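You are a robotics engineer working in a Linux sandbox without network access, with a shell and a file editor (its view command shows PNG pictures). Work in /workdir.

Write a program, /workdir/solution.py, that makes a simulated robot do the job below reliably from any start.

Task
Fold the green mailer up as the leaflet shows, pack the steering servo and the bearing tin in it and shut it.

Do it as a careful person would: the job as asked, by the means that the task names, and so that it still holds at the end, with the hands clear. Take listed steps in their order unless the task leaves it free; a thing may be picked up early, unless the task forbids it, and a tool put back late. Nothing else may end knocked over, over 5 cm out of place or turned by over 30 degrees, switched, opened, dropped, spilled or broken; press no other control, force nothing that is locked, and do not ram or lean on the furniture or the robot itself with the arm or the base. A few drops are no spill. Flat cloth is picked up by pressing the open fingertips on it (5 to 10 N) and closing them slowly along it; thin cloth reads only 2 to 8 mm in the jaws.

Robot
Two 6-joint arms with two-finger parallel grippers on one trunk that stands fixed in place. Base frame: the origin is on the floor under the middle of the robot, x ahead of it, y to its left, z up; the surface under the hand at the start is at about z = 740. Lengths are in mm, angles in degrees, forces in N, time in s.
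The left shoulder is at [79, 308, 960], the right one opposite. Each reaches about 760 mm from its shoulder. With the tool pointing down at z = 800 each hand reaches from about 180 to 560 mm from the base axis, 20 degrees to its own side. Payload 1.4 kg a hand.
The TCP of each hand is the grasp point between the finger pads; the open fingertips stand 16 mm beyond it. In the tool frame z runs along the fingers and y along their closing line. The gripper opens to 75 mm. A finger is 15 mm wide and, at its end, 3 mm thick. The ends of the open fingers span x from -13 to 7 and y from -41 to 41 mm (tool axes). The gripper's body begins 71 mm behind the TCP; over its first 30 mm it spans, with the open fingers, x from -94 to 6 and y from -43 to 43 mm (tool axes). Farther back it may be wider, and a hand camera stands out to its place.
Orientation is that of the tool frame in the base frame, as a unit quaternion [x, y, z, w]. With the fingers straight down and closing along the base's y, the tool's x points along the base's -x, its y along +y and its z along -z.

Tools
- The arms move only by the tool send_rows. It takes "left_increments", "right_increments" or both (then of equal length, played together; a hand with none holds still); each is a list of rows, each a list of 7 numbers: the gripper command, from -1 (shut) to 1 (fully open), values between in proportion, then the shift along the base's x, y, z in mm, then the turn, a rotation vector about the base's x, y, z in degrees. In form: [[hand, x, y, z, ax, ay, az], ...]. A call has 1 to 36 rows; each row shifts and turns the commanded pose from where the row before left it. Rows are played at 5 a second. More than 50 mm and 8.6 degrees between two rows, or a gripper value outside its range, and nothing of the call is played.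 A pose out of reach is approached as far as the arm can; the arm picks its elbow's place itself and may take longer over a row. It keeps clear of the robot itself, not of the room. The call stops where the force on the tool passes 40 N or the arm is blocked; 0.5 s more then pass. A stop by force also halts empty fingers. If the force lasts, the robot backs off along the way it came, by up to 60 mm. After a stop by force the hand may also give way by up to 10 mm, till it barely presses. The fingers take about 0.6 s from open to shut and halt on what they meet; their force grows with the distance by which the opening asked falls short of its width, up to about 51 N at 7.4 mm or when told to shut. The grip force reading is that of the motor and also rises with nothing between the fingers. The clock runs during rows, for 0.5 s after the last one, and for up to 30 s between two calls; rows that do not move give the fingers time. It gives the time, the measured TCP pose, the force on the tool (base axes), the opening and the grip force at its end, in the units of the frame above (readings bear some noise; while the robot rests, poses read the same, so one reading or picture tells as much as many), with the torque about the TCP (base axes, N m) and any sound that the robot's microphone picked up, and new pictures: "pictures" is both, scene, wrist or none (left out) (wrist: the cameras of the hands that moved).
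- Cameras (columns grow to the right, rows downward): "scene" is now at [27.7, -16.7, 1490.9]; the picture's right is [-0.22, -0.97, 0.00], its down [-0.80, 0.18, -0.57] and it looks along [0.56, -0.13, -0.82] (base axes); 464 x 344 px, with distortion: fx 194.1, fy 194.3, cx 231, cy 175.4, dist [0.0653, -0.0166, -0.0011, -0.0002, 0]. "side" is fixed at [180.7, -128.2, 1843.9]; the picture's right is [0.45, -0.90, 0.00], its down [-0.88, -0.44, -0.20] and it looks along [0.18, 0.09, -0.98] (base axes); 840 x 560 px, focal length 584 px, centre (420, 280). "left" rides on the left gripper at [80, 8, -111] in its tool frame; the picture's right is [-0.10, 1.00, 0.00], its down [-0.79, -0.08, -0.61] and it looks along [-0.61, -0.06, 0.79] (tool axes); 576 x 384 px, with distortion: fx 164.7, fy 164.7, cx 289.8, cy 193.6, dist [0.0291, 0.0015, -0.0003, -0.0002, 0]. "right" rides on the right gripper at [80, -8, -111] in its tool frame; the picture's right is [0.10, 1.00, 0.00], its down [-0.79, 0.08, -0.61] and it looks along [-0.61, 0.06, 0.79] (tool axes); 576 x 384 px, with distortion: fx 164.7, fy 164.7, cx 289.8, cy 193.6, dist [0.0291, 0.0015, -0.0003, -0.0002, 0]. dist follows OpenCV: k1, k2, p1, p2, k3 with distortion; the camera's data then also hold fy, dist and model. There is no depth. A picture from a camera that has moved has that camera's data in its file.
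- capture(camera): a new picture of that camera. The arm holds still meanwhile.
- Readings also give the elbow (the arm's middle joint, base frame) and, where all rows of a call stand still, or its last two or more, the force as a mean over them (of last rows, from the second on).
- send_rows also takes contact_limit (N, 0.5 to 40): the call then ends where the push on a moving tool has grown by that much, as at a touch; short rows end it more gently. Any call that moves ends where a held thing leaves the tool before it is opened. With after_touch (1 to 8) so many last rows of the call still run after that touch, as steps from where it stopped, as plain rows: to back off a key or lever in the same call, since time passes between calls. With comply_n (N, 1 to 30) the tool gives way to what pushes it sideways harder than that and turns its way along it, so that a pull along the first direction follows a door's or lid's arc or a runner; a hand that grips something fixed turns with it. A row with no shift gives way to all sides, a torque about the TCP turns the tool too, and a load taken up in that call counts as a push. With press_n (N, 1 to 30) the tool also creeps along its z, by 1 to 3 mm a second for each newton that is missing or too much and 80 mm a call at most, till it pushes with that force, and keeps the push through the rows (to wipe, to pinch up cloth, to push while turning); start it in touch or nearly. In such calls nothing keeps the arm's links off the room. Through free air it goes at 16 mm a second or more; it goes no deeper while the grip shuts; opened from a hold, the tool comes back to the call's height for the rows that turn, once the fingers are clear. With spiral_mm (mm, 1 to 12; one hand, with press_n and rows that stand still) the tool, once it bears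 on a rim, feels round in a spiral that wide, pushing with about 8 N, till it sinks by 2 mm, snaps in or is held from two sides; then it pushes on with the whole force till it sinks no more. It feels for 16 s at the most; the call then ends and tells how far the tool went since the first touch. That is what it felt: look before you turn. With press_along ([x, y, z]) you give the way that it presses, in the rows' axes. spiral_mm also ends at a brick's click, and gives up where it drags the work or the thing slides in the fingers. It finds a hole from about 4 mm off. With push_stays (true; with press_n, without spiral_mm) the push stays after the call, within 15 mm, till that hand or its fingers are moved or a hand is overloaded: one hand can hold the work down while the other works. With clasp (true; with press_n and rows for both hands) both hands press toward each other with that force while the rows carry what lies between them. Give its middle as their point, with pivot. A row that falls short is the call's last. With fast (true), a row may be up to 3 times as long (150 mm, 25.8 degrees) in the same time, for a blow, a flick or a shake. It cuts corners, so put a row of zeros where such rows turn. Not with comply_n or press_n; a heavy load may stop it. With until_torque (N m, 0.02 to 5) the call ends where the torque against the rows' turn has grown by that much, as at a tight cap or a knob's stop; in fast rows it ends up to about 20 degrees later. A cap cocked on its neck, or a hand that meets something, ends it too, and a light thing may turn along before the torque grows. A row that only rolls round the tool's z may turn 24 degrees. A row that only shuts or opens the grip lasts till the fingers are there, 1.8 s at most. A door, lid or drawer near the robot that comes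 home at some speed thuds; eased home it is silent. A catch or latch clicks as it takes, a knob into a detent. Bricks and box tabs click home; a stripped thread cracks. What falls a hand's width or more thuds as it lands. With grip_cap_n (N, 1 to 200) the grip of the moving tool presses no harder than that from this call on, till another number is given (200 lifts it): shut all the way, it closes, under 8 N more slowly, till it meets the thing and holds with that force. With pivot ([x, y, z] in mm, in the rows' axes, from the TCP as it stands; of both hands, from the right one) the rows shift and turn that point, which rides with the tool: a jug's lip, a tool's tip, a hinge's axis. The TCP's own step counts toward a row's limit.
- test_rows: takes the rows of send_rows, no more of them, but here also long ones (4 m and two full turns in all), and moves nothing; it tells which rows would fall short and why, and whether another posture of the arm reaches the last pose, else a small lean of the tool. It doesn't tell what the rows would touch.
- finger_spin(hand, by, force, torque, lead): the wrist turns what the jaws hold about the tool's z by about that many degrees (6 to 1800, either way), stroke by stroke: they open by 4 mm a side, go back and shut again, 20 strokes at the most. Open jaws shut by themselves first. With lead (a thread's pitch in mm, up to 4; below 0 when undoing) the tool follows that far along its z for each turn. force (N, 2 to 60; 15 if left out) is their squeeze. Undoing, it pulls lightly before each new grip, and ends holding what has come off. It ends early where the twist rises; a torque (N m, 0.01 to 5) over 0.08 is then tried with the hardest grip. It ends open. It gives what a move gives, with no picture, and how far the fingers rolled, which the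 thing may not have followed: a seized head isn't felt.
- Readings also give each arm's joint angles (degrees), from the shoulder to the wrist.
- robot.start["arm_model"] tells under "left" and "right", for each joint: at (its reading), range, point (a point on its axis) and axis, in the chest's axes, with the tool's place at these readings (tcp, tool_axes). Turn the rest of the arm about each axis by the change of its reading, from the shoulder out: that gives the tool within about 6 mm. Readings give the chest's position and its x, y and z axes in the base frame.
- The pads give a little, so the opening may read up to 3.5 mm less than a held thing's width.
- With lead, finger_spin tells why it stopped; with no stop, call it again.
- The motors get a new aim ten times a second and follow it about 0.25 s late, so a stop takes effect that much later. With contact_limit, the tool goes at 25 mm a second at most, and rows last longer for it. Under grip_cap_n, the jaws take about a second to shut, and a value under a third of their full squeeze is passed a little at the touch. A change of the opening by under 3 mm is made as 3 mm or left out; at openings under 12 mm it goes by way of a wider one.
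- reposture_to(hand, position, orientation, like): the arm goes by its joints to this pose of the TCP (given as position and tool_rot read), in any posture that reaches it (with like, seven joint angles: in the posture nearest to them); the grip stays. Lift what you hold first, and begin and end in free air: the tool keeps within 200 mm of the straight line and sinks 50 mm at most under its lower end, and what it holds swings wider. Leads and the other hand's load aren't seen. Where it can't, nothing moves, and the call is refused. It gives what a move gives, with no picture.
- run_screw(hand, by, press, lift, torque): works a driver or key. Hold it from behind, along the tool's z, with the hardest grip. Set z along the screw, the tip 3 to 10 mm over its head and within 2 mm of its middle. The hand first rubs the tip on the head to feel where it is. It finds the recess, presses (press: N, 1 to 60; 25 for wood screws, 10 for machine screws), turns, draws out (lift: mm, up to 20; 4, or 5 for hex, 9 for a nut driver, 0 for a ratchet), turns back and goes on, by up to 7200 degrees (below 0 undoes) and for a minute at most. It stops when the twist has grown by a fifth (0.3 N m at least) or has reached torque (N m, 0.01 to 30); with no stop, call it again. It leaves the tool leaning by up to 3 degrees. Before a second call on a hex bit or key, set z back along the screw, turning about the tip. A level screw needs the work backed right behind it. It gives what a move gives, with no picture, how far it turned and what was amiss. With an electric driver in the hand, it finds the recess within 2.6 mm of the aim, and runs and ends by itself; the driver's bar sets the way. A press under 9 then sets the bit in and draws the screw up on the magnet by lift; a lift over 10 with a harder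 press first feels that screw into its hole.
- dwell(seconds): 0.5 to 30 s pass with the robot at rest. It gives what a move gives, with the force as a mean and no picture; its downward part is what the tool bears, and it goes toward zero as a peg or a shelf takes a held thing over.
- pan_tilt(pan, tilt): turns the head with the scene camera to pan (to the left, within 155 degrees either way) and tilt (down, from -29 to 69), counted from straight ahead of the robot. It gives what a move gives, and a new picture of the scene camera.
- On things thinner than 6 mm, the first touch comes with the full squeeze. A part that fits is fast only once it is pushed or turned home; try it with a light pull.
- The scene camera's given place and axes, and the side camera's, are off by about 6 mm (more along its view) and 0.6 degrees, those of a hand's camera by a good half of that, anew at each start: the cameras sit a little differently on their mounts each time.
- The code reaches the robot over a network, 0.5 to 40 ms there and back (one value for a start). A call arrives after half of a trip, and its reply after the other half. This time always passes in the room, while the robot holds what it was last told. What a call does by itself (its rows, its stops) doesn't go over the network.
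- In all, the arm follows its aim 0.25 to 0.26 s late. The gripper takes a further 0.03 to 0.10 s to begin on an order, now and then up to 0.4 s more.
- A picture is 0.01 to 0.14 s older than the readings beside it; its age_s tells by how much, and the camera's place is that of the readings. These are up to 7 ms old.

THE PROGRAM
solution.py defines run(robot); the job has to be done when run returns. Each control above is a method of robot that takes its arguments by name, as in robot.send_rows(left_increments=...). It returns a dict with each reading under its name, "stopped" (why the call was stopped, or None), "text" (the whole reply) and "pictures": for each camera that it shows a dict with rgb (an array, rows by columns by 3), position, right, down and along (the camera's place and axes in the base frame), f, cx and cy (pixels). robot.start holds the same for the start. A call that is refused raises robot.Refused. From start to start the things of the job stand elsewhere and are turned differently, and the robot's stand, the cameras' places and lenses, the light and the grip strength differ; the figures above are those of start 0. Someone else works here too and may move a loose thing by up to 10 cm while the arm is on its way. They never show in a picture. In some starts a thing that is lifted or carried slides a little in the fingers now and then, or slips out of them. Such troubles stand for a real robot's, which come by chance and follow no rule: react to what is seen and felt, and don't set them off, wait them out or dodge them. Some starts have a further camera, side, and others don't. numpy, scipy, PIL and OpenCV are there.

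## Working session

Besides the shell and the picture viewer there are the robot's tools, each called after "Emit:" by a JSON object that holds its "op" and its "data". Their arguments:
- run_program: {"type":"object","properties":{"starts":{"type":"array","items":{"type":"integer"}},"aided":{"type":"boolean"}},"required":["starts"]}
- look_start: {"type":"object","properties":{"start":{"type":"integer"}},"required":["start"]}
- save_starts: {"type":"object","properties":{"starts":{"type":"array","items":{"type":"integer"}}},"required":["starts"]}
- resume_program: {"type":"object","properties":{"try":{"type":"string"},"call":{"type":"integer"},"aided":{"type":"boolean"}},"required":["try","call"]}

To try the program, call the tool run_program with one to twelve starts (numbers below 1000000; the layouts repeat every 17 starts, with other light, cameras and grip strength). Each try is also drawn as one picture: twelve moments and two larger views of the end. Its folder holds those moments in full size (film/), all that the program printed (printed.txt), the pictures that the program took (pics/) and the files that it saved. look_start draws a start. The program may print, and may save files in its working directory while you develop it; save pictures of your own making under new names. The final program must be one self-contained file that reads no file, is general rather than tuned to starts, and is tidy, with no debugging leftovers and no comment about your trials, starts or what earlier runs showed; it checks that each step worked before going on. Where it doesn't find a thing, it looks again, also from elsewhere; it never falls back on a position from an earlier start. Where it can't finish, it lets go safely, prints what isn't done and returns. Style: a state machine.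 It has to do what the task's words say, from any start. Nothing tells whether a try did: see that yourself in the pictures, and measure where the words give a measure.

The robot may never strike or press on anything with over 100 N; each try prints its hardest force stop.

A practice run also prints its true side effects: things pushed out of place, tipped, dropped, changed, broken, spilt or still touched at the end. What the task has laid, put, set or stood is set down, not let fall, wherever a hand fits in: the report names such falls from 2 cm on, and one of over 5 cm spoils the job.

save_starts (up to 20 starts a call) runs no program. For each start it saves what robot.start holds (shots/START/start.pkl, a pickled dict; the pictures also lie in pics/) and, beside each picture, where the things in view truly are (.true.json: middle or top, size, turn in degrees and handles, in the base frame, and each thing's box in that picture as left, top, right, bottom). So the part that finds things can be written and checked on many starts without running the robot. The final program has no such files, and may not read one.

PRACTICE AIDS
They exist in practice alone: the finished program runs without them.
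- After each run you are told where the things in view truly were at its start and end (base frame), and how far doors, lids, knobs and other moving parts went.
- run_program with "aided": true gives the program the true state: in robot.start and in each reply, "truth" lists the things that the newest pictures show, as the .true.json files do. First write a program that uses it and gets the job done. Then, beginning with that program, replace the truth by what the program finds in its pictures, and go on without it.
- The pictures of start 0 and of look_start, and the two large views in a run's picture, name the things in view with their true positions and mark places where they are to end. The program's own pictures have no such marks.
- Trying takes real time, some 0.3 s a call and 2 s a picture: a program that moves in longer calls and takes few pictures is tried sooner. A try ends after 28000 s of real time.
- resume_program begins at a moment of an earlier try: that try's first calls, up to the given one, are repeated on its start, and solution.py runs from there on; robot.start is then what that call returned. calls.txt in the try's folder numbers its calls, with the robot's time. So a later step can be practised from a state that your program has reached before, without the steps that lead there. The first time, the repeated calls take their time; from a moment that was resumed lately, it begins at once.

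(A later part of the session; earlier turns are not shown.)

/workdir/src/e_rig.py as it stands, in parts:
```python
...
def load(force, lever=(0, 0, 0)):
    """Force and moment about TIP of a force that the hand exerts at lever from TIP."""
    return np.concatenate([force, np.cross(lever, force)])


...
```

Emit:
{"op": "run_program", "data": {"starts": [18,21,22,24,28,29,31,33], "aided": true}}

```text
start 18: the program ran to its end; ended at 1121 s after 539 calls; force stops 0; side effects: none; picture: runs/073_start18/film.png
truly, at the start (base frame, mm): green mailer middle [347.0, -81.0, 741.0], turned -75.0 degrees; steering servo middle [400.0, 230.0, 750.0], turned -81.0 degrees; green mailer inside top [351.0, -80.0, 743.0], turned -75.0 degrees; bearing tin middle [402.0, -412.0, 748.0], turned -112.0 degrees; green mailer left wall top middle [309.0, 68.0, 741.0], turned to 0.0 degrees (shut 90.0, open 0.0); green mailer left inner wall middle [301.0, 99.0, 741.0], turned to 0.0 degrees (shut 90.0, open 0.0); green mailer left outer wall middle [317.0, 36.0, 741.0], turned to -0.0 degrees (shut 90.0, open 0.0); green mailer left front ear middle [240.0, 6.0, 741.0], turned to -0.0 degrees (shut 90.0, open 0.0); green mailer left back ear middle [399.0, 47.0, 741.0], turned to 0.0 degrees (shut 90.0, open 0.0); green mailer right front ear middle [296.0, -209.0, 741.0], turned to -0.0 degrees (shut 90.0, open 0.0); green mailer right wall top middle [386.0, -229.0, 741.0], turned to 0.0 degrees (shut 90.0, open 0.0); green mailer right outer wall middle [377.0, -197.0, 741.0], turned to -0.0 degrees (shut 90.0, open 0.0); green mailer front wall middle [267.0, -102.0, 741.0], turned to 0.0 degrees (shut 90.0, open 0.0); green mailer right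 inner wall middle [394.0, -260.0, 741.0], turned to 0.0 degrees (shut 90.0, open 0.0); green mailer back wall middle [428.0, -60.0, 741.0], turned to -0.0 degrees (shut 90.0, open 0.0); green mailer left lid wing middle [482.0, 59.0, 741.0], turned to 0.0 degrees (shut 90.0, open 0.0)
truly, at the end (base frame, mm): green mailer middle [346.0, 60.0, 742.0], turned -97.0 degrees; steering servo middle [363.0, 91.0, 753.0], turned 2.0 degrees; green mailer inside top [350.0, 59.0, 743.0], turned -97.0 degrees; bearing tin middle [341.0, 26.0, 751.0], turned -127.0 degrees; green mailer left lid wing middle [381.0, 143.0, 849.0], turned to 69.3 degrees (shut 90.0, open 0.0); green mailer left wall top middle [357.0, 147.0, 800.0], turned to 95.0 degrees (shut 90.0, open 0.0); green mailer left outer wall middle [357.0, 150.0, 771.0], turned to 89.6 degrees (shut 90.0, open 0.0); green mailer left inner wall middle [357.0, 144.0, 771.0], turned to 85.3 degrees (shut 90.0, open 0.0); green mailer left back ear middle [387.0, 143.0, 769.0], turned to 89.5 degrees (shut 90.0, open 0.0); green mailer left front ear middle [327.0, 151.0, 770.0], turned to 89.5 degrees (shut 90.0, open 0.0); green mailer tuck flap middle [355.0, 59.0, 903.0], turned to 81.6 degrees (shut 90.0, open 0.0); green mailer lid middle [390.0, 54.0, 852.0], turned to 8.8 degrees (shut 90.0, open 0.0); green mailer back wall middle [399.0, 53.0, 771.0], turned to 90.9 degrees (shut 90.0, open 0.0); green mailer front wall middle [292.0, 67.0, 771.0], turned to 89.8 degrees (shut 90.0, open 0.0); green mailer right lid wing middle [359.0, -23.0, 849.0], turned to 86.5 degrees (shut 90.0, open 0.0); green mailer right back ear middle [365.0, -31.0, 769.0], turned to 89.5 degrees (shut 90.0, open 0.0)
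truly, parts that move: green mailer left wall top turns from 90 (shut) to 0 (open) degrees: 0 at the start, -2.5 to 99.4 on the way, 95 at the end; green mailer left inner wall turns from 90 (shut) to 0 (open) degrees: 0 at the start, -0.8 to 110.2 on the way, 85.3 at the end; green mailer left outer wall turns from 90 (shut) to 0 (open) degrees: -0 at the start, -0.1 to 90.4 on the way, 89.6 at the end; green mailer left front ear turns from 90 (shut) to 0 (open) degrees: -0 at the start, -18.5 to 145.2 on the way, 89.5 at the end; green mailer left back ear turns from 90 (shut) to 0 (open) degrees: 0 at the start, -0.9 to 141.7 on the way, 89.5 at the end; green mailer right front ear turns from 90 (shut) to 0 (open) degrees: -0 at the start, -18.5 to 141.3 on the way, 89.5 at the end; green mailer right wall top turns from 90 (shut) to 0 (open) degrees: 0 at the start, 0 to 89.7 on the way, 80.6 at the end; green mailer right outer wall turns from 90 (shut) to 0 (open) degrees: -0 at the start, -0 to 90.4 on the way, 89.6 at the end
539 END shift

start 21: the program ran to its end; ended at 1085 s after 510 calls; force stops 0; side effects: none; picture: runs/073_start21/film.png
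truly, at the start (base frame, mm): green mailer middle [408.0, -49.0, 741.0], turned -134.0 degrees; steering servo middle [515.0, 273.0, 750.0], turned -80.0 degrees; green mailer inside top [411.0, -52.0, 743.0], turned -134.0 degrees; bearing tin middle [532.0, -377.0, 748.0], turned -70.0 degrees; green mailer front wall middle [349.0, 9.0, 741.0], turned to 0.0 degrees (shut 90.0, open 0.0); green mailer left front ear middle [427.0, 88.0, 741.0], turned to -0.0 degrees (shut 90.0, open 0.0); green mailer right front ear middle [272.0, -72.0, 741.0], turned to -0.0 degrees (shut 90.0, open 0.0); green mailer left outer wall middle [492.0, 37.0, 741.0], turned to -0.0 degrees (shut 90.0, open 0.0); green mailer left wall top middle [515.0, 61.0, 741.0], turned to 0.0 degrees (shut 90.0, open 0.0); green mailer left inner wall middle [538.0, 84.0, 741.0], turned to 0.0 degrees (shut 90.0, open 0.0); green mailer right outer wall middle [324.0, -136.0, 741.0], turned to -0.0 degrees (shut 90.0, open 0.0); green mailer back wall middle [468.0, -107.0, 741.0], turned to -0.0 degrees (shut 90.0, open 0.0); green mailer right wall top middle [302.0, -159.0, 741.0], turned to -0.0 degrees (shut 90.0, open 0.0); green mailer left back ear middle [545.0, -27.0, 741.0], turned to 0.0 degrees (shut 90.0, open 0.0); green mailer right inner wall middle [279.0, -182.0, 741.0], turned to 0.0 degrees (shut 90.0, open 0.0); green mailer right back ear middle [390.0, -186.0, 741.0], turned to 0.0 degrees (shut 90.0, open 0.0)
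truly, at the end (base frame, mm): green mailer middle [396.0, 2.0, 741.0], turned -98.0 degrees; steering servo middle [405.0, 32.0, 753.0], turned -2.0 degrees; green mailer inside top [400.0, 2.0, 743.0], turned -98.0 degrees; bearing tin middle [393.0, -28.0, 751.0], turned -80.0 degrees; green mailer left front ear middle [377.0, 93.0, 770.0], turned to 89.5 degrees (shut 90.0, open 0.0); green mailer left wall top middle [408.0, 89.0, 801.0], turned to 85.1 degrees (shut 90.0, open 0.0); green mailer right wall top middle [384.0, -85.0, 801.0], turned to 82.7 degrees (shut 90.0, open 0.0); green mailer right front ear middle [353.0, -81.0, 770.0], turned to 89.5 degrees (shut 90.0, open 0.0); green mailer left outer wall middle [408.0, 92.0, 771.0], turned to 89.5 degrees (shut 90.0, open 0.0); green mailer right outer wall middle [383.0, -88.0, 771.0], turned to 89.6 degrees (shut 90.0, open 0.0); green mailer left inner wall middle [407.0, 85.0, 772.0], turned to 94.2 degrees (shut 90.0, open 0.0); green mailer left lid wing middle [407.0, 81.0, 777.0], turned to 89.0 degrees (shut 90.0, open 0.0); green mailer right inner wall middle [384.0, -81.0, 772.0], turned to 96.6 degrees (shut 90.0, open 0.0); green mailer right lid wing middle [386.0, -77.0, 777.0], turned to 89.0 degrees (shut 90.0, open 0.0); green mailer right back ear middle [413.0, -89.0, 769.0], turned to 89.5 degrees (shut 90.0, open 0.0); green mailer left back ear middle [437.0, 85.0, 769.0], turned to 89.5 degrees (shut 90.0, open 0.0)
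truly, parts that move: green mailer front wall turns from 90 (shut) to 0 (open) degrees: 0 at the start, 0 to 144.1 on the way, 89.2 at the end; green mailer left front ear turns from 90 (shut) to 0 (open) degrees: -0 at the start, -21.6 to 145.6 on the way, 89.5 at the end; green mailer right front ear turns from 90 (shut) to 0 (open) degrees: -0 at the start, -21.6 to 143.8 on the way, 89.5 at the end; green mailer left outer wall turns from 90 (shut) to 0 (open) degrees: -0 at the start, -0 to 90.4 on the way, 89.5 at the end; green mailer left wall top turns from 90 (shut) to 0 (open) degrees: 0 at the start, 0 to 98.8 on the way, 85.1 at the end; green mailer left inner wall turns from 90 (shut) to 0 (open) degrees: 0 at the start, 0 to 107.6 on the way, 94.2 at the end; green mailer right outer wall turns from 90 (shut) to 0 (open) degrees: -0 at the start, -1 to 90.4 on the way, 89.6 at the end; green mailer back wall turns from 90 (shut) to 0 (open) degrees: -0 at the start, -0 to 91.3 on the way, 91.2 at the end
510 END done

start 22: the program ran to its end; ended at 553 s after 301 calls; force stops 0; side effects: none; picture: runs/073_start22/film.png
truly, at the start (base frame, mm): green mailer middle [265.0, 93.0, 741.0], turned -96.0 degrees; steering servo middle [334.0, 384.0, 750.0], turned -64.0 degrees; green mailer inside top [269.0, 93.0, 743.0], turned -96.0 degrees; bearing tin middle [353.0, -258.0, 748.0], turned -113.0 degrees; green mailer right outer wall middle [252.0, -26.0, 741.0], turned to -0.0 degrees (shut 90.0, open 0.0); green mailer right wall top middle [249.0, -59.0, 741.0], turned to 0.0 degrees (shut 90.0, open 0.0); green mailer right back ear middle [335.0, -26.0, 741.0], turned to 0.0 degrees (shut 90.0, open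 0.0); green mailer right inner wall middle [245.0, -91.0, 741.0], turned to 0.0 degrees (shut 90.0, open 0.0); green mailer right front ear middle [171.0, -9.0, 741.0], turned to -0.0 degrees (shut 90.0, open 0.0); green mailer left back ear middle [358.0, 195.0, 741.0], turned to 0.0 degrees (shut 90.0, open 0.0); green mailer left outer wall middle [277.0, 213.0, 741.0], turned to -0.0 degrees (shut 90.0, open 0.0); green mailer left wall top middle [281.0, 246.0, 741.0], turned to 0.0 degrees (shut 90.0, open 0.0); green mailer left inner wall middle [284.0, 278.0, 741.0], turned to 0.0 degrees (shut 90.0, open 0.0); green mailer back wall middle [348.0, 85.0, 741.0], turned to -0.0 degrees (shut 90.0, open 0.0); green mailer right lid wing middle [419.0, -24.0, 741.0], turned to 0.0 degrees (shut 90.0, open 0.0); green mailer left lid wing middle [440.0, 177.0, 741.0], turned to 0.0 degrees (shut 90.0, open 0.0)
truly, at the end (base frame, mm): green mailer middle [337.0, -57.0, 742.0], turned -94.0 degrees; steering servo middle [402.0, 433.0, 750.0], turned 0.0 degrees; green mailer inside top [341.0, -57.0, 743.0], turned -94.0 degrees; bearing tin middle [400.0, -435.0, 748.0], turned -158.0 degrees; green mailer right inner wall middle [325.0, -242.0, 742.0], turned to 0.1 degrees (shut 90.0, open 0.0); green mailer right wall top middle [327.0, -210.0, 742.0], turned to 0.5 degrees (shut 90.0, open 0.0); green mailer right front ear middle [272.0, -164.0, 769.0], turned to -2.0 degrees (shut 90.0, open 0.0); green mailer right outer wall middle [329.0, -177.0, 741.0], turned to -0.0 degrees (shut 90.0, open 0.0); green mailer right back ear middle [406.0, -172.0, 759.0], turned to 0.1 degrees (shut 90.0, open 0.0); green mailer right lid wing middle [474.0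, -167.0, 809.0], turned to 0.2 degrees (shut 90.0, open 0.0); green mailer left inner wall middle [349.0, 129.0, 742.0], turned to 0.0 degrees (shut 90.0, open 0.0); orange phase lead middle [603.0, -409.0, 750.0]; green mailer left wall top middle [347.0, 96.0, 742.0], turned to -0.0 degrees (shut 90.0, open 0.0); blue phase lead middle [604.0, 467.0, 750.0]; green mailer left front ear middle [286.0, 58.0, 769.0], turned to -2.0 degrees (shut 90.0, open 0.0); green mailer front wall middle [280.0, -53.0, 771.0], turned to 84.2 degrees (shut 90.0, open 0.0)
truly, parts that move: green mailer right outer wall turns from 90 (shut) to 0 (open) degrees: -0 at the start, -0.1 to 1.1 on the way, -0 at the end; green mailer right wall top turns from 90 (shut) to 0 (open) degrees: 0 at the start, -2.5 to 0.9 on the way, 0.5 at the end; green mailer right back ear turns from 90 (shut) to 0 (open) degrees: 0 at the start, 0 to 0.1 on the way, 0.1 at the end; green mailer right inner wall turns from 90 (shut) to 0 (open) degrees: 0 at the start, -0.8 to 0.2 on the way, 0.1 at the end; green mailer right front ear turns from 90 (shut) to 0 (open) degrees: -0 at the start, -15.3 to 0.3 on the way, -2 at the end; green mailer left back ear turns from 90 (shut) to 0 (open) degrees: 0 at the start, 0 to 0.2 on the way, 0.2 at the end; green mailer left outer wall turns from 90 (shut) to 0 (open) degrees: -0 at the start, -0 to 1.1 on the way, 0 at the end; green mailer left wall top turns from 90 (shut) to 0 (open) degrees: 0 at the start, -0.1 to 0 on the way, -0 at the end
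301 END inspect

start 24: the program ran to its end; ended at 1130 s after 526 calls; force stops 0; side effects: none; picture: runs/073_start24/film.png
truly, at the start (base frame, mm): green mailer middle [460.0, 139.0, 741.0], turned -36.0 degrees; steering servo middle [475.0, 419.0, 750.0], turned -112.0 degrees; green mailer inside top [463.0, 143.0, 743.0], turned -36.0 degrees; bearing tin middle [490.0, -228.0, 748.0], turned -78.0 degrees; green mailer left lid wing middle [475.0, 333.0, 741.0], turned to 0.0 degrees (shut 90.0, open 0.0); green mailer left inner wall middle [310.0, 248.0, 741.0], turned to 0.0 degrees (shut 90.0, open 0.0); green mailer left back ear middle [418.0, 271.0, 741.0], turned to 0.0 degrees (shut 90.0, open 0.0); green mailer left wall top middle [336.0, 229.0, 741.0], turned to 0.0 degrees (shut 90.0, open 0.0); green mailer left outer wall middle [362.0, 210.0, 741.0], turned to -0.0 degrees (shut 90.0, open 0.0)
truly, at the end (base frame, mm): green mailer middle [337.0, 19.0, 741.0], turned -112.0 degrees; steering servo middle [351.0, 44.0, 753.0], turned 161.0 degrees; green mailer inside top [340.0, 18.0, 743.0], turned -112.0 degrees; bearing tin middle [333.0, -14.0, 751.0], turned -99.0 degrees; green mailer left lid wing middle [379.0, 89.0, 841.0], turned to 85.9 degrees (shut 90.0, open 0.0); green mailer left wall top middle [369.0, 100.0, 800.0], turned to 93.7 degrees (shut 90.0, open 0.0); green mailer left front ear middle [341.0, 112.0, 770.0], turned to 89.5 degrees (shut 90.0, open 0.0); green mailer left outer wall middle [371.0, 104.0, 771.0], turned to 89.6 degrees (shut 90.0, open 0.0); green mailer left inner wall middle [368.0, 97.0, 771.0], turned to 85.6 degrees (shut 90.0, open 0.0); green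 mailer left back ear middle [397.0, 89.0, 769.0], turned to 89.5 degrees (shut 90.0, open 0.0); green mailer tuck flap middle [325.0, 24.0, 891.0], turned to 82.1 degrees (shut 90.0, open 0.0); green mailer lid middle [367.0, 7.0, 849.0], turned to 21.3 degrees (shut 90.0, open 0.0); green mailer front wall middle [286.0, 39.0, 771.0], turned to 89.9 degrees (shut 90.0, open 0.0); green mailer right lid wing middle [318.0, -61.0, 841.0], turned to 85.6 degrees (shut 90.0, open 0.0); green mailer right back ear middle [332.0, -73.0, 769.0], turned to 89.5 degrees (shut 90.0, open 0.0); green mailer back wall middle [386.0, -1.0, 771.0], turned to 91.1 degrees (shut 90.0, open 0.0)
truly, parts that move: green mailer left lid wing turns from 90 (shut) to 0 (open) degrees: 0 at the start, 0 to 144.3 on the way, 85.9 at the end; green mailer left inner wall turns from 90 (shut) to 0 (open) degrees: 0 at the start, -0.6 to 109.9 on the way, 85.6 at the end; green mailer left back ear turns from 90 (shut) to 0 (open) degrees: 0 at the start, -7.4 to 140.5 on the way, 89.5 at the end; green mailer left wall top turns from 90 (shut) to 0 (open) degrees: 0 at the start, -5.9 to 99.4 on the way, 93.7 at the end; green mailer left outer wall turns from 90 (shut) to 0 (open) degrees: -0 at the start, -0.3 to 90.4 on the way, 89.6 at the end; green mailer left front ear turns from 90 (shut) to 0 (open) degrees: -0 at the start, -14.9 to 146.9 on the way, 89.5 at the end; green mailer back wall turns from 90 (shut) to 0 (open) degrees: -0 at the start, -0 to 91.3 on the way, 91.1 at the end; green mailer lid turns from 90 (shut) to 0 (open) degrees: -0 at the start, -0 to 46.8 on the way, 21.3 at the end
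526 END shut

start 28: the program ran to its end; ended at 1127 s after 535 calls; force stops 0; side effects: none; picture: runs/073_start28/film.png
truly, at the start (base frame, mm): green mailer middle [440.0, 125.0, 741.0], turned -70.0 degrees; steering servo middle [480.0, 342.0, 750.0], turned -82.0 degrees; green mailer inside top [443.0, 126.0, 743.0], turned -70.0 degrees; bearing tin middle [436.0, -275.0, 748.0], turned -84.0 degrees; green mailer right front ear middle [400.0, -8.0, 741.0], turned to -0.0 degrees (shut 90.0, open 0.0); green mailer front wall middle [361.0, 97.0, 741.0], turned to 0.0 degrees (shut 90.0, open 0.0); green mailer right wall top middle [491.0, -19.0, 741.0], turned to 0.0 degrees (shut 90.0, open 0.0); green mailer right outer wall middle [480.0, 11.0, 741.0], turned to -0.0 degrees (shut 90.0, open 0.0); green mailer right inner wall middle [502.0, -50.0, 741.0], turned to 0.0 degrees (shut 90.0, open 0.0); green mailer right back ear middle [554.0, 48.0, 741.0], turned to 0.0 degrees (shut 90.0, open 0.0); green mailer left front ear middle [325.0, 202.0, 741.0], turned to -0.0 degrees (shut 90.0, open 0.0); green mailer left inner wall middle [377.0, 300.0, 741.0], turned to 0.0 degrees (shut 90.0, open 0.0); green mailer back wall middle [518.0, 153.0, 741.0], turned to -0.0 degrees (shut 90.0, open 0.0); green mailer left wall top middle [388.0, 269.0, 741.0], turned to 0.0 degrees (shut 90.0, open 0.0); green mailer left outer wall middle [399.0, 238.0, 741.0], turned to -0.0 degrees (shut 90.0, open 0.0); green mailer right lid wing middle [630.0, 86.0, 741.0], turned to 0.0 degrees (shut 90.0, open 0.0)
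truly, at the end (base frame, mm): green mailer middle [349.0, -25.0, 741.0], turned -23.0 degrees; steering servo middle [325.0, 2.0, 753.0], turned 65.0 degrees; green mailer inside top [351.0, -21.0, 743.0], turned -23.0 degrees; bearing tin middle [373.0, -40.0, 751.0], turned -22.0 degrees; green mailer right front ear middle [418.0, -88.0, 770.0], turned to 89.5 degrees (shut 90.0, open 0.0); green mailer right wall top middle [430.0, -60.0, 801.0], turned to 79.0 degrees (shut 90.0, open 0.0); green mailer lid middle [370.0, 24.0, 853.0], turned to 0.4 degrees (shut 90.0, open 0.0); green mailer left lid wing middle [288.0, 36.0, 853.0], turned to 89.2 degrees (shut 90.0, open 0.0); green mailer right outer wall middle [433.0, -61.0, 771.0], turned to 89.6 degrees (shut 90.0, open 0.0); green mailer right inner wall middle [426.0, -58.0, 773.0], turned to 100.2 degrees (shut 90.0, open 0.0); green mailer right lid wing middle [436.0, -28.0, 853.0], turned to 87.4 degrees (shut 90.0, open 0.0); green mailer tuck flap middle [363.0, 7.0, 924.0], turned to 43.9 degrees (shut 90.0, open 0.0); green mailer back wall middle [370.0, 25.0, 771.0], turned to 90.1 degrees (shut 90.0, open 0.0); green mailer right back ear middle [442.0, -32.0, 770.0], turned to 89.5 degrees (shut 90.0, open 0.0); green mailer left back ear middle [281.0, 38.0, 770.0], turned to 89.5 degrees (shut 90.0, open 0.0); green mailer front wall middle [328.0, -75.0, 771.0], turned to 89.7 degrees (shut 90.0, open 0.0)
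truly, parts that move: green mailer right front ear turns from 90 (shut) to 0 (open) degrees: -0 at the start, -17.8 to 144.4 on the way, 89.5 at the end; green mailer front wall turns from 90 (shut) to 0 (open) degrees: 0 at the start, 0 to 142.7 on the way, 89.7 at the end; green mailer right wall top turns from 90 (shut) to 0 (open) degrees: 0 at the start, 0 to 87 on the way, 79 at the end; green mailer right outer wall turns from 90 (shut) to 0 (open) degrees: -0 at the start, -0 to 90.4 on the way, 89.6 at the end; green mailer right inner wall turns from 90 (shut) to 0 (open) degrees: 0 at the start, 0 to 111.9 on the way, 100.2 at the end; green mailer right back ear turns from 90 (shut) to 0 (open) degrees: 0 at the start, -9.7 to 139 on the way, 89.5 at the end; green mailer left front ear turns from 90 (shut) to 0 (open) degrees: -0 at the start, -17.8 to 146.8 on the way, 89.5 at the end; green mailer left inner wall turns from 90 (shut) to 0 (open) degrees: 0 at the start, -0.6 to 109 on the way, 96.4 at the end
535 END crack_tuck

start 29: the program ran to its end; ended at 1164 s after 554 calls; force stops 0; side effects: none; picture: runs/073_start29/film.png
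truly, at the start (base frame, mm): green mailer middle [471.0, 0.0, 741.0], turned -78.0 degrees; steering servo middle [559.0, 279.0, 750.0], turned -104.0 degrees; green mailer inside top [475.0, 1.0, 743.0], turned -78.0 degrees; bearing tin middle [525.0, -394.0, 748.0], turned -75.0 degrees; green mailer right front ear middle [414.0, -126.0, 741.0], turned to -0.0 degrees (shut 90.0, open 0.0); green mailer right wall top middle [503.0, -150.0, 741.0], turned to 0.0 degrees (shut 90.0, open 0.0); green mailer right inner wall middle [510.0, -182.0, 741.0], turned to 0.0 degrees (shut 90.0, open 0.0); green mailer right outer wall middle [496.0, -118.0, 741.0], turned to -0.0 degrees (shut 90.0, open 0.0); green mailer front wall middle [390.0, -18.0, 741.0], turned to 0.0 degrees (shut 90.0, open 0.0); green mailer right back ear middle [575.0, -91.0, 741.0], turned to 0.0 degrees (shut 90.0, open 0.0); green mailer left front ear middle [367.0, 91.0, 741.0], turned to -0.0 degrees (shut 90.0, open 0.0); green mailer back wall middle [553.0, 18.0, 741.0], turned to -0.0 degrees (shut 90.0, open 0.0); green mailer left outer wall middle [446.0, 118.0, 741.0], turned to -0.0 degrees (shut 90.0, open 0.0); green mailer right lid wing middle [655.0, -64.0, 741.0], turned to 0.0 degrees (shut 90.0, open 0.0); green mailer left wall top middle [439.0, 150.0, 741.0], turned to 0.0 degrees (shut 90.0, open 0.0); green mailer left inner wall middle [432.0, 181.0, 741.0], turned to 0.0 degrees (shut 90.0, open 0.0)
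truly, at the end (base frame, mm): green mailer middle [399.0, 10.0, 741.0], turned -100.0 degrees; steering servo middle [407.0, 37.0, 753.0], turned 170.0 degrees; green mailer inside top [403.0, 9.0, 743.0], turned -100.0 degrees; bearing tin middle [396.0, -21.0, 751.0], turned -87.0 degrees; green mailer left front ear middle [383.0, 102.0, 770.0], turned to 89.5 degrees (shut 90.0, open 0.0); green mailer left wall top middle [413.0, 96.0, 801.0], turned to 85.0 degrees (shut 90.0, open 0.0); green mailer right wall top middle [384.0, -76.0, 801.0], turned to 79.7 degrees (shut 90.0, open 0.0); green mailer left outer wall middle [414.0, 100.0, 771.0], turned to 89.5 degrees (shut 90.0, open 0.0); green mailer right front ear middle [354.0, -71.0, 770.0], turned to 89.5 degrees (shut 90.0, open 0.0); green mailer right outer wall middle [383.0, -80.0, 771.0], turned to 89.6 degrees (shut 90.0, open 0.0); green mailer left inner wall middle [413.0, 93.0, 772.0], turned to 94.3 degrees (shut 90.0, open 0.0); green mailer left lid wing middle [413.0, 89.0, 777.0], turned to 89.0 degrees (shut 90.0, open 0.0); green mailer right inner wall middle [384.0, -73.0, 773.0], turned to 99.4 degrees (shut 90.0, open 0.0); green mailer right lid wing middle [386.0, -69.0, 777.0], turned to 89.0 degrees (shut 90.0, open 0.0); green mailer right back ear middle [413.0, -81.0, 769.0], turned to 89.5 degrees (shut 90.0, open 0.0); green mailer left back ear middle [443.0, 91.0, 769.0], turned to 89.5 degrees (shut 90.0, open 0.0)
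truly, parts that move: green mailer right front ear turns from 90 (shut) to 0 (open) degrees: -0 at the start, -14.4 to 143.3 on the way, 89.5 at the end; green mailer right wall top turns from 90 (shut) to 0 (open) degrees: 0 at the start, 0 to 82 on the way, 79.7 at the end; green mailer right inner wall turns from 90 (shut) to 0 (open) degrees: 0 at the start, 0 to 112 on the way, 99.4 at the end; green mailer right outer wall turns from 90 (shut) to 0 (open) degrees: -0 at the start, -0 to 90.4 on the way, 89.6 at the end; green mailer front wall turns from 90 (shut) to 0 (open) degrees: 0 at the start, 0 to 141.8 on the way, 89.2 at the end; green mailer right back ear turns from 90 (shut) to 0 (open) degrees: 0 at the start, -10.3 to 136.8 on the way, 89.5 at the end; green mailer left front ear turns from 90 (shut) to 0 (open) degrees: -0 at the start, -14.4 to 144.9 on the way, 89.5 at the end; green mailer back wall turns from 90 (shut) to 0 (open) degrees: -0 at the start, -0 to 91.3 on the way, 91.2 at the end
554 END done

start 31: the program ran to its end; ended at 1106 s after 526 calls; force stops 0; side effects: none; picture: runs/073_start31/film.png
truly, at the start (base frame, mm): green mailer middle [299.0, -5.0, 741.0], turned -118.0 degrees; steering servo middle [337.0, 377.0, 750.0], turned -106.0 degrees; green mailer inside top [302.0, -7.0, 743.0], turned -118.0 degrees; bearing tin middle [358.0, -277.0, 748.0], turned -97.0 degrees; green mailer left front ear middle [278.0, 131.0, 741.0], turned to -0.0 degrees (shut 90.0, open 0.0); green mailer left outer wall middle [355.0, 101.0, 741.0], turned to -0.0 degrees (shut 90.0, open 0.0); green mailer left wall top middle [370.0, 130.0, 741.0], turned to 0.0 degrees (shut 90.0, open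 0.0); green mailer left inner wall middle [385.0, 159.0, 741.0], turned to 0.0 degrees (shut 90.0, open 0.0); green mailer front wall middle [225.0, 33.0, 741.0], turned to 0.0 degrees (shut 90.0, open 0.0); green mailer left back ear middle [423.0, 55.0, 741.0], turned to 0.0 degrees (shut 90.0, open 0.0); green mailer back wall middle [373.0, -44.0, 741.0], turned to -0.0 degrees (shut 90.0, open 0.0); green mailer left lid wing middle [493.0, 7.0, 741.0], turned to 0.0 degrees (shut 90.0, open 0.0); green mailer right front ear middle [174.0, -66.0, 741.0], turned to -0.0 degrees (shut 90.0, open 0.0); green mailer right outer wall middle [243.0, -112.0, 741.0], turned to -0.0 degrees (shut 90.0, open 0.0); green mailer lid middle [445.0, -82.0, 741.0], turned to -0.0 degrees (shut 90.0, open 0.0); green mailer right back ear middle [320.0, -142.0, 741.0], turned to 0.0 degrees (shut 90.0, open 0.0)
truly, at the end (base frame, mm): green mailer middle [412.0, 65.0, 741.0], turned -95.0 degrees; steering servo middle [427.0, 91.0, 753.0], turned 174.0 degrees; green mailer inside top [416.0, 64.0, 743.0], turned -95.0 degrees; bearing tin middle [417.0, 37.0, 751.0], turned -147.0 degrees; green mailer left lid wing middle [425.0, 144.0, 833.0], turned to 88.1 degrees (shut 90.0, open 0.0); green mailer left wall top middle [420.0, 152.0, 801.0], turned to 83.6 degrees (shut 90.0, open 0.0); green mailer left front ear middle [389.0, 154.0, 770.0], turned to 89.5 degrees (shut 90.0, open 0.0); green mailer left outer wall middle [420.0, 155.0, 771.0], turned to 89.6 degrees (shut 90.0, open 0.0); green mailer left inner wall middle [419.0, 148.0, 772.0], turned to 95.7 degrees (shut 90.0, open 0.0); green mailer left back ear middle [449.0, 149.0, 769.0], turned to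 89.5 degrees (shut 90.0, open 0.0); green mailer tuck flap middle [384.0, 67.0, 879.0], turned to 78.3 degrees (shut 90.0, open 0.0); green mailer lid middle [436.0, 63.0, 844.0], turned to 31.8 degrees (shut 90.0, open 0.0); green mailer front wall middle [358.0, 69.0, 771.0], turned to 89.7 degrees (shut 90.0, open 0.0); green mailer back wall middle [465.0, 60.0, 771.0], turned to 91.3 degrees (shut 90.0, open 0.0); green mailer right lid wing middle [411.0, -17.0, 833.0], turned to 85.1 degrees (shut 90.0, open 0.0); green mailer right wall top middle [405.0, -23.0, 800.0], turned to 94.9 degrees (shut 90.0, open 0.0)
truly, parts that move: green mailer left front ear turns from 90 (shut) to 0 (open) degrees: -0 at the start, -17.2 to 145.4 on the way, 89.5 at the end; green mailer left outer wall turns from 90 (shut) to 0 (open) degrees: -0 at the start, -0 to 90.4 on the way, 89.6 at the end; green mailer left wall top turns from 90 (shut) to 0 (open) degrees: 0 at the start, -0.1 to 99.2 on the way, 83.6 at the end; green mailer left inner wall turns from 90 (shut) to 0 (open) degrees: 0 at the start, 0 to 105.6 on the way, 95.7 at the end; green mailer front wall turns from 90 (shut) to 0 (open) degrees: 0 at the start, 0 to 142.5 on the way, 89.7 at the end; green mailer left back ear turns from 90 (shut) to 0 (open) degrees: 0 at the start, -0.6 to 140.5 on the way, 89.5 at the end; green mailer back wall turns from 90 (shut) to 0 (open) degrees: -0 at the start, -0.1 to 91.3 on the way, 91.3 at the end; green mailer left lid wing turns from 90 (shut) to 0 (open) degrees: 0 at the start, 0 to 147.7 on the way, 88.1 at the end
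526 END shut

start 33: the program ran to its end; ended at 1084 s after 512 calls; force stops 0; side effects: none; picture: runs/073_start33/film.png
truly, at the start (base frame, mm): green mailer middle [246.0, -22.0, 741.0], turned -122.0 degrees; steering servo middle [349.0, 315.0, 750.0], turned -114.0 degrees; green mailer inside top [249.0, -24.0, 743.0], turned -122.0 degrees; bearing tin middle [337.0, -327.0, 748.0], turned -58.0 degrees; green mailer left wall top middle [328.0, 108.0, 741.0], turned to 0.0 degrees (shut 90.0, open 0.0); green mailer left outer wall middle [310.0, 80.0, 741.0], turned to -0.0 degrees (shut 90.0, open 0.0); green mailer left inner wall middle [345.0, 135.0, 741.0], turned to 0.0 degrees (shut 90.0, open 0.0); green mailer left front ear middle [236.0, 116.0, 741.0], turned to -0.0 degrees (shut 90.0, open 0.0); green mailer left back ear middle [375.0, 28.0, 741.0], turned to 0.0 degrees (shut 90.0, open 0.0); green mailer right lid wing middle [332.0, -196.0, 741.0], turned to 0.0 degrees (shut 90.0, open 0.0); green mailer right back ear middle [256.0, -160.0, 741.0], turned to 0.0 degrees (shut 90.0, open 0.0); green mailer lid middle [386.0, -110.0, 741.0], turned to -0.0 degrees (shut 90.0, open 0.0); green mailer front wall middle [176.0, 23.0, 741.0], turned to 0.0 degrees (shut 90.0, open 0.0); green mailer back wall middle [317.0, -67.0, 741.0], turned to -0.0 degrees (shut 90.0, open 0.0); green mailer tuck flap middle [452.0, -152.0, 741.0], turned to -0.0 degrees (shut 90.0, open 0.0); green mailer left lid wing middle [440.0, -25.0, 741.0], turned to 0.0 degrees (shut 90.0, open 0.0)
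truly, at the end (base frame, mm): green mailer middle [395.0, 9.0, 741.0], turned -96.0 degrees; green mailer inside top [399.0, 8.0, 743.0], turned -96.0 degrees; bearing tin middle [399.0, -19.0, 751.0], turned -113.0 degrees; green mailer left front ear middle [374.0, 99.0, 770.0], turned to 89.5 degrees (shut 90.0, open 0.0); green mailer left wall top middle [405.0, 96.0, 801.0], turned to 84.6 degrees (shut 90.0, open 0.0); green mailer right wall top middle [386.0, -78.0, 801.0], turned to 81.7 degrees (shut 90.0, open 0.0); orange phase lead middle [603.0, -459.0, 750.0]; blue phase lead middle [604.0, 417.0, 750.0]; green mailer left outer wall middle [405.0, 99.0, 771.0], turned to 89.5 degrees (shut 90.0, open 0.0); yellow phase lead middle [603.0, 507.0, 750.0]; green mailer right outer wall middle [386.0, -82.0, 771.0], turned to 89.6 degrees (shut 90.0, open 0.0); green mailer left inner wall middle [404.0, 92.0, 772.0], turned to 94.7 degrees (shut 90.0, open 0.0); green mailer left lid wing middle [405.0, 88.0, 777.0], turned to 89.0 degrees (shut 90.0, open 0.0); green mailer right inner wall middle [386.0, -75.0, 772.0], turned to 97.5 degrees (shut 90.0, open 0.0); green mailer right lid wing middle [388.0, -71.0, 777.0], turned to 89.0 degrees (shut 90.0, open 0.0); green mailer right back ear middle [415.0, -82.0, 769.0], turned to 89.5 degrees (shut 90.0, open 0.0)
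truly, parts that move: green mailer left wall top turns from 90 (shut) to 0 (open) degrees: 0 at the start, -0.1 to 99.4 on the way, 84.6 at the end; green mailer left outer wall turns from 90 (shut) to 0 (open) degrees: -0 at the start, -0 to 90.4 on the way, 89.5 at the end; green mailer left inner wall turns from 90 (shut) to 0 (open) degrees: 0 at the start, -0.1 to 107.4 on the way, 94.7 at the end; green mailer left front ear turns from 90 (shut) to 0 (open) degrees: -0 at the start, -17.4 to 144.5 on the way, 89.5 at the end; green mailer left back ear turns from 90 (shut) to 0 (open) degrees: 0 at the start, -0.8 to 139.6 on the way, 89.5 at the end; green mailer right lid wing turns from 90 (shut) to 0 (open) degrees: 0 at the start, 0 to 145.3 on the way, 89 at the end; green mailer right back ear turns from 90 (shut) to 0 (open) degrees: 0 at the start, -10 to 139.3 on the way, 89.5 at the end; green mailer lid turns from 90 (shut) to 0 (open) degrees: -0 at the start, -3.1 to 91.3 on the way, 91.3 at the end
512 END done
```

```bash
cd /workdir; python3 dev/sum.py 73 | cut -c1-600
```

```text
start18 0:learn T185-665 46:clearS 61:slide 73:spin 94:spin 118:slide 129:cfront 145:ffront 163:cback 182:raise_back 201:shift 217:fback [lid=13(-12) e(-2,-1)] 235:shift 252:fearsR 281:fearsL 307:sideR 349:sideL 388:fwingR 406:fwingL 426:packS 451:packB 476:ctuck 496:shut [wL=69(+26) e(-2,-2)] 539:END shift
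start21 0:learn T250-755 46:clearS 62:clearB 80:slide 92:spin 113:slide 126:cfront 142:ffront 165:cback 183:raise_back 202:shift 215:fback [lid=16(-11) e(-2,-0)] 232:shift 244:fearsR 267:fearsL 291:sideR 330:sideL 364:fwingR 381:fwingL 402:packS 424:packB [b 75 0.43] 448:ctuck 465:shut 510:END done
start22 0:learn T190-580 46:clearS 61:clearB 79:slide 92:spin 112:slide 123:spin 141:cfront 155:ffront 176:cback 191:raise_back 211:shift 229:fback 
   !!235 fold_back: row 7 (row 7: the arm would meet the robot's body; short by 3.0 mm and
   235:recover 242:shift 
   !!244 shift: the mailer has moved
   244:recover 251:shift 263:fback 
   !!266 fold_back: row 4 (row 4: the arm would meet the robot's body; short by 12.0 mm an
   266:recover 273:fback 
   !!282 fold_back: row 5 (row 5: the arm would meet the robot's body; short by 3.0 mm and
   282:recover 289:fback 
   298:recover 301:END inspect
start24 0:learn T245-775 36:clearB 53:slide 66:slide 77:spin 95:cfront 108:slide 119:ffront 138:cback 152:raise_back 172:shift 192:fback [lid=18(-11) e(-2,-1)] 207:shift 224:fearsR [feR=84(-92) e(-0,-1)] 252:fearsR 272:fearsL 300:sideR 341:sideL 376:fwingR 394:fwingL 415:packS 443:packB [b 75 0.40] 464:ctuck 482:shut 526:END shut
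start28 0:learn T200-715 36:clearS 59:clearB 77:slide 88:spin 107:spin 125:slide 136:cfront 152:ffront 169:cback 187:raise_back 207:shift 221:fback [lid=14(-11) e(1,-2)] 240:shift 256:fearsR 284:fearsL 307:sideR 349:sideL 386:fwingR 404:fwingL 422:packS 447:packB 472:ctuck 490:shut [lid=0(+39) tuck=44(-36) e(2,-1)] 535:END crack_tuck
start29 0:learn T295-765 44:clearS 62:clearB 80:slide 95:spin 113:spin 136:slide 147:slide 158:cfront 173:ffront 194:cback 209:raise_back 232:shift 250:fback [lid=14(-11) e(-1,1)] 266:shift 278:fearsR 304:fearsL 330:sideR 371:sideL 410:fwingR 427:fwingL 444:packS 471:packB 493:ctuck 510:shut 554:END done
start31 0:learn T190-575 46:clearS 68:clearB 86:spin 107:slide 119:spin 140:cfront 154:ffront 174:cback 192:raise_back 216:shift 233:fback [lid=19(-11) e(-1,0)] 250:shift 262:fearsR 285:fearsL 308:sideR 345:sideL 381:fwingR 402:fwingL 422:packS 444:packB 466:ctuck 483:shut 526:END shut
start33 0:learn T185-585 46:clearS 62:clearB 79:slide 90:spin 109:slide 120:cfront 136:ffront 156:cback 174:raise_back 196:shift 214:fback [lid=15(-11) e(-0,1)] 230:shift 246:fearsR 269:fearsL 296:sideR 336:sideL 371:fwingR 391:fwingL 408:packS 429:packB 450:ctuck 466:shut 512:END done
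```

```bash
cd /workdir && for s in 18 24 31 28 21; do echo == $s; sed -n '/ shut/,$p' runs/073_start$s/log.txt | grep -v "fork_tuck:21\|END" | cut -c6-150 | sed 's/_tuck//; s/ r([-0-9,]*)//' | tail -n +4 | head -13; done
```

```text
== 18
 507 fork:24  R(44,12,168) e(2,5,8) F(0,2,4) w23 tuck=81 (399,-8) -91 t0
 509 fork:24  R(44,16,154) e(2,7,4) F(1,-0,6) w23 tuck=107 (399,-7) -91 t1
 512 pinch:12  L(-47,53,164) e(-2,1,-2) F(-0,8,-0) w56 (399,-7) -91 t0
 516 pinch:14  L(-45,47,152) e(0,1,1) F(-0,4,3) w57 tuck=109 (399,-7) -91 t0
 519 pinch:20  L(-45,44,139) e(-0,1,-7) F(-1,-1,3) w48 tuck=126 (400,-8) -90 t0
 521 pinch:20  L(-46,38,131) e(-1,-3,-12) F(1,3,1) w37 tuck=135 (399,-8) -90 t0
 523 lower_lid:9  L(-49,10,121) e(-4,7,-4) F(-1,3,1) w38 lid=6 tuck=138 wL=77 (382,-5) -89 t0
 525 lower_lid:9  L(-45,-12,104) e(0,5,7) F(-1,0,3) w42 lid=18 tL=88 iL=91 wL=66 (361,-5) -93 t0
 527 lower_lid:9  L(-43,-13,91) e(2,10,12) F(0,3,4) w42 lid=26 tuck=140 tL=95 iL=85 wL=59 (354,-5) -93 t0
 529 press_lid:8  R(37,-2,92) e(2,2,-1) F(0,1,3) w0 (353,-5) -93 t0
 531 press_lid:11  L(-164,-17,107) e(-1,9,4) F(2,0,-3) w56 lid=9 wL=66 (346,60) -97 t0
 533 press_lid:14  R(55,-29,35) e(20,-17,-33) F(1,0,1) w0 wL=69 (346,60) -97 t0
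(344,61) -97 e(-2,-2) 0.2  tuck=82(-2) tL=95(-14) iL=85(+14) wL=69(+26)
== 24
 494 fork:24  R(40,-1,164) e(-2,2,8) F(0,0,5) w23 tuck=79 (398,-8) -90 t0
 496 fork:24  R(40,2,150) e(-2,1,5) F(0,0,7) w23 tuck=103 (398,-8) -90 t0
 499 pinch:12  L(-47,37,171) e(-2,-0,4) F(-0,3,2) w60 (398,-8) -90 t0
 503 pinch:14  L(-46,32,148) e(-1,-2,-3) F(-0,0,4) w60 (398,-8) -90 t0
 506 pinch:20  L(-47,27,137) e(-2,-5,-7) F(0,-0,5) w53 lid=15 tuck=114 (401,-8) -90 t0
 508 pinch:20  L(-47,25,129) e(-2,-4,-11) F(1,5,4) w38 lid=16 tuck=130 (402,-8) -90 t0
 510 lower_lid:9  L(-49,3,121) e(-4,-0,-3) F(-1,4,1) w38 lid=27 (395,-5) -90 t0
 512 lower_lid:9  L(-47,-3,111) e(-2,14,14) F(-3,1,7) w39 tuck=136 wL=83 (392,-6) -89 t0
 514 lower_lid:9  L(-37,-6,110) e(8,16,32) F(-6,-2,17) w41 lid=31 tuck=142 tR=95 tL=95 iL=85 (386,-14) -94 t2
 516 press_lid:8  R(34,4,100) e(-1,8,7) F(3,1,6) w0 lid=47 tuck=137 iR=86 wR=88 wL=88 (385,-12) -95 t0
 518 press_lid:11  L(-165,-9,111) e(-2,18,8) F(0,0,-3) w58 lid=36 tuck=82 (371,11) -99 t0
 520 press_lid:14  R(54,-27,35) e(19,-16,-33) F(1,0,1) w0 lid=21 wR=86 tL=94 wL=86 (338,18) -111 t0
(332,21) -112 e(-3,-1) -0.2  tR=94(-13) iR=86(+13) tL=94(-13) iL=86(+13)
== 31
 494 fork:24  R(42,-0,164) e(-0,3,8) F(2,-0,6) w23 tuck=79 (399,1) -90 t1
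 496 fork:24  R(42,4,150) e(-0,3,5) F(1,-0,6) w23 tuck=102 (399,1) -90 t1
 499 pinch:12  L(-43,40,165) e(2,2,-0) F(0,6,0) w58 (400,1) -90 t1
 503 pinch:14  L(-46,36,151) e(-1,1,1) F(-0,1,2) w58 (400,1) -90 t1
 506 pinch:20  L(-47,29,144) e(-2,-3,-0) F(0,3,4) w53 lid=14 tuck=107 (402,0) -89 t0
 508 pinch:20  L(-46,22,137) e(-1,-8,-3) F(2,4,4) w38 lid=16 tuck=119 (403,0) -89 t0
 510 lower_lid:9  L(-45,3,126) e(-0,0,2) F(1,5,4) w38 lid=27 tuck=123 (402,0) -89 t0
 512 lower_lid:9  L(-44,-1,115) e(1,16,18) F(-2,2,6) w40 tuck=134 (399,-1) -88 t0
 514 lower_lid:9  L(-41,-10,97) e(4,13,19) F(-1,-0,8) w40 lid=42 tR=95 wR=88 (400,-1) -88 t0
 516 press_lid:8  R(33,-0,97) e(-2,4,4) F(-0,1,4) w0 lid=61 tuck=131 iR=85 (400,4) -90 t0
 518 press_lid:11  L(-166,-10,109) e(-3,17,6) F(1,-1,-2) w56 wR=85 (412,65) -95 t0
 520 press_lid:14  R(54,-31,34) e(19,-19,-34) F(0,0,2) w0 (412,65) -95 t0
(413,69) -94 e(0,-1) 0.0  lid=32(+3) tuck=78(-2) tR=95(-14) iR=85(+14)
== 28
 501 fork:24  R(41,12,172) e(-1,7,12) F(0,2,4) w23 tuck=68 (397,-3) -90 t0
 503 fork:24  R(39,20,167) e(-3,12,18) F(1,-1,7) w23 tuck=71 (397,-2) -90 t0
 506 pinch:12  L(-44,57,178) e(1,0,-3) F(-0,7,0) w57 (397,-2) -90 t0
 512 pinch:14  L(-44,57,166) e(1,6,0) F(-1,6,3) w57 lid=8 tuck=69 (397,-2) -90 t0
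 515 pinch:20  L(-53,58,138) e(-8,8,-16) F(1,1,2) w57 back=91 lid=4 tuck=35 (384,-7) -83 t0
 517 pinch:20  L(-55,43,119) e(-10,0,-25) F(-0,7,0) w38 (379,-7) -80 t0
 519 lower_lid:9  L(-53,-5,109) e(-8,-9,-15) F(1,5,-2) w38 (344,-18) -62 t0
 521 lower_lid:9  L(-49,-24,89) e(-4,-7,-8) F(-1,0,2) w41 (325,-37) -47 t0
 523 lower_lid:9  L(-51,-31,65) e(-6,-8,-13) F(-1,1,3) w41 (325,-38) -47 t0
 525 press_lid:8  R(39,0,92) e(4,4,-1) F(2,1,4) w0 lid=1 (349,-25) -25 t0
 527 press_lid:11  L(-166,-11,111) e(-3,16,8) F(-0,-0,-2) w57 tuck=44 (349,-25) -23 t0
 529 press_lid:14  R(50,-27,41) e(15,-15,-27) F(0,1,4) w0 (349,-25) -23 t0
(350,-21) -203 e(2,-1) -179.8  lid=0(+39) tuck=44(-36) wL=89(-7)
== 21
 476 fork:24  R(39,6,169) e(-3,5,10) F(0,1,4) w23 tuck=74 (394,-4) -90 t0
 478 fork:24  R(39,10,155) e(-3,5,7) F(2,-1,6) w23 tuck=100 (394,-4) -90 t1
 481 pinch:12  L(-43,46,166) e(2,-1,-3) F(1,6,-0) w59 (394,-4) -90 t0
 485 pinch:14  L(-46,42,155) e(-1,1,1) F(1,2,2) w59 (394,-4) -90 t0
 488 pinch:20  L(-46,38,144) e(-1,-2,-3) F(-1,-3,5) w53 lid=9 tuck=115 (395,-5) -90 t0
 490 pinch:20  L(-45,29,136) e(-0,-6,-6) F(-0,4,4) w39 lid=11 tuck=125 (395,-5) -90 t0
 492 lower_lid:9  L(-46,2,121) e(-1,-2,-3) F(0,4,3) w39 lid=31 (394,-4) -90 t0
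 494 lower_lid:9  L(-45,-16,100) e(0,1,3) F(-1,1,2) w39 lid=50 (394,-5) -90 t0
 496 lower_lid:9  L(-44,-24,77) e(1,-2,-2) F(-0,2,4) w40 lid=69 tuck=122 (395,-6) -90 t0
 498 press_lid:8  R(35,-6,91) e(0,-2,-2) F(0,1,2) w0 (395,-6) -90 t0
 500 press_lid:11  L(-163,-9,110) e(0,17,7) F(1,0,-2) w57 lid=67 tuck=104 (396,2) -98 t0
 502 press_lid:14  R(32,-12,66) e(-3,0,-1) F(1,-0,12) w0 lid=91 tuck=88 (396,2) -98 t0
(397,5) -98 e(-2,0) 0.2  wL=89(-5)
```

```bash
cd /workdir && cat > tmp/t7.py <<'E'
import pickle,glob,sys
for d in sorted(glob.glob('/workdir/runs/%03d_*'%int(sys.argv[1]))):
    L=pickle.load(open(d+'/log.pkl','rb')); out=''
    for key in ('right lid wing','left lid wing'):
        last=None; out+=' | '
        for l in L:
            for t in l['r'].get('truth') or []:
                if t['name'].endswith(key) and t['now']>20 and (last is None or abs(t['now']-last)>.7): last=t['now']; out+=' %d:%.1f'%(l['n'],last)
    w=[l['r'][h+'_gripper_width'] for l in L if l['name']=='dwell' and 'fold_wing' in l['at'] for h in ('left','right') if l['r'][h+'_gripper_width']>5]
    print(d[-7:],out[:150],w)
E
python3 tmp/t7.py 73; python3 tmp/t7.py 70 | cut -c1-90; grep -n "fold_back\|gauge" -A1 runs/073_start22/log.txt | cut -c1-200 | head -24
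```

```text
start18  |  398:107.0 399:145.0 400:146.3 402:86.8 |  418:111.2 419:147.2 421:86.4 522:77.0 524:65.5 526:58.6 530:63.7 531:65.5 532:69.3 [21.8, 21.8]
start21  |  372:26.9 373:111.5 374:144.7 375:146.9 377:87.6 495:88.5 |  393:20.6 394:112.0 395:145.5 396:147.1 397:87.8 497:88.5 [22.2, 22.2]
start22  |  |  []
start24  |  385:33.1 386:108.9 387:141.7 388:143.9 389:85.7 459:82.7 513:83.7 515:87.8 517:86.4 519:85.7 |  406:29.8 407:107.2 408:141.9 409:144.3 410:86.0 51 [22.8, 21.3]
start28  |  395:23.5 396:108.9 397:146.3 398:147.3 400:87.5 467:86.8 524:87.7 |  414:112.7 415:148.1 416:150.1 418:89.6 [21.3, 20.3]
start29  |  418:20.1 419:108.7 420:144.6 421:146.4 423:87.3 539:88.3 545:89.0 |  436:109.8 437:145.3 438:147.3 439:87.9 548:89.0 [20.9, 20.9]
start31  |  393:30.4 394:107.3 395:138.2 396:140.8 398:83.8 513:87.5 517:85.2 |  413:24.0 414:109.8 415:145.8 416:147.7 418:88.2 [22.6, 20.8]
start33  |  383:107.1 384:143.7 385:145.3 386:86.6 495:88.0 503:89.0 |  400:110.5 401:147.0 402:147.9 403:84.7 493:85.6 495:88.0 506:89.0 [22.3, 21.8]
_start1  |  |  []
start11  |  |  []
start12  |  |  []
start13  |  430:23.9 431:109.8 432:142.5 433:144.9 434:86.3 548:88.1 549:86.4 |  448:20.5 
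_start2  |  424:21.1 425:110.7 426:148.5 427:149.9 429:89.5 487:88.2 488:85.1 556:89.6 |  
_start4  |  422:21.7 423:109.4 424:146.0 425:147.8 427:88.2 |  441:27.4 442:108.4 443:146.
_start8  |  431:112.1 432:148.6 433:150.4 434:89.8 506:88.7 579:89.9 670:89.1 |  447:24.7 
_start9  |  423:25.7 424:107.3 425:142.4 426:144.3 428:86.0 527:87.4 528:88.2 531:89.0 |  
5:    gauge [4.5 0.4 0.3] 0.0
6-     (269,93) -96 e(0,0) 0.0 
--
32:229 fold_back
33:  !! 235 fold_back: row 7 (row 7: the arm would meet the robot's body; short by 3.0 mm and 1.0 degrees)
34-235 recover
--
42:263 fold_back
43:  !! 266 fold_back: row 4 (row 4: the arm would meet the robot's body; short by 12.0 mm and 0.0 degrees)
44-266 recover
--
46:273 fold_back
47:  !! 282 fold_back: row 5 (row 5: the arm would meet the robot's body; short by 3.0 mm and 1.0 degrees)
48-282 recover
--
50:289 fold_back
51:  !! 298 fold_back: row 7 (row 7: the arm would meet the robot's body; short by 4.0 mm and 1.0 degrees)
52-298 recover
```

```bash
cd /workdir && python3 - <<'E'
import pickle
L=pickle.load(open('runs/073_start22/log.pkl','rb'))
for l in L:
    if l['n'] in (234,235,266,281,282,298): print(l['n'],l['at'],l['rows'],l['r'].get('left_position'),l['r'].get('right_position'))
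E
sed -n '28,52p' runs/073_start22/log.txt | cut -c1-110 | grep -v "!!"; for s in 31 33; do grep -B1 "fold_back" runs/073_start$s/log.txt | head -1| cut -c1-80; done
```

```text
234 fold_back>press>settle 2 [331.9, 236.9, 887.0] [291.4, -126.8, 767.0]
235 fold_back>press>go_ 8 [331.9, 236.9, 886.9] [287.7, -128.2, 754.9]
266 fold_back>press>go_ 6 [334.1, 237.2, 881.5] [278.1, -146.9, 758.5]
281 fold_back>press>settle 2 [335.9, 238.5, 883.1] [288.4, -117.7, 768.6]
282 fold_back>press>go_ 8 [335.8, 238.5, 883.0] [285.2, -115.7, 756.6]
298 fold_back>press>go_ 8 [330.3, 237.8, 878.0] [284.4, -126.9, 754.1]
     (351,-2) -178 e(-0,-1) -0.3  back=13(+0)
     (351,-1) -178 e(-0,0) -0.3  back=42(-2)
211 shift 
     (332,-3) -90 e(0,-1) 0.3  front=81(+1) back=38(-1)
229 fold_back
235 recover
     (328,-23) -87 e(0,-1) 0.1 
242 shift 
244 recover
     (309,-9) -98 e(1,-1) -0.4  front=70(+4)
251 shift 
     (326,-2) -91 e(-0,-1) 0.1  front=85(+3)
263 fold_back
266 recover
     (328,5) -91 e(0,-1) -0.1 
273 fold_back
282 recover
     (327,-5) -89 e(-0,-1) -0.4 
289 fold_back
298 recover
     (328,1) -90 e(-0,-0) -0.3  back=38(-1)
     (335,-2) -89 e(-1,0) 0.1  back=38(-1)
```

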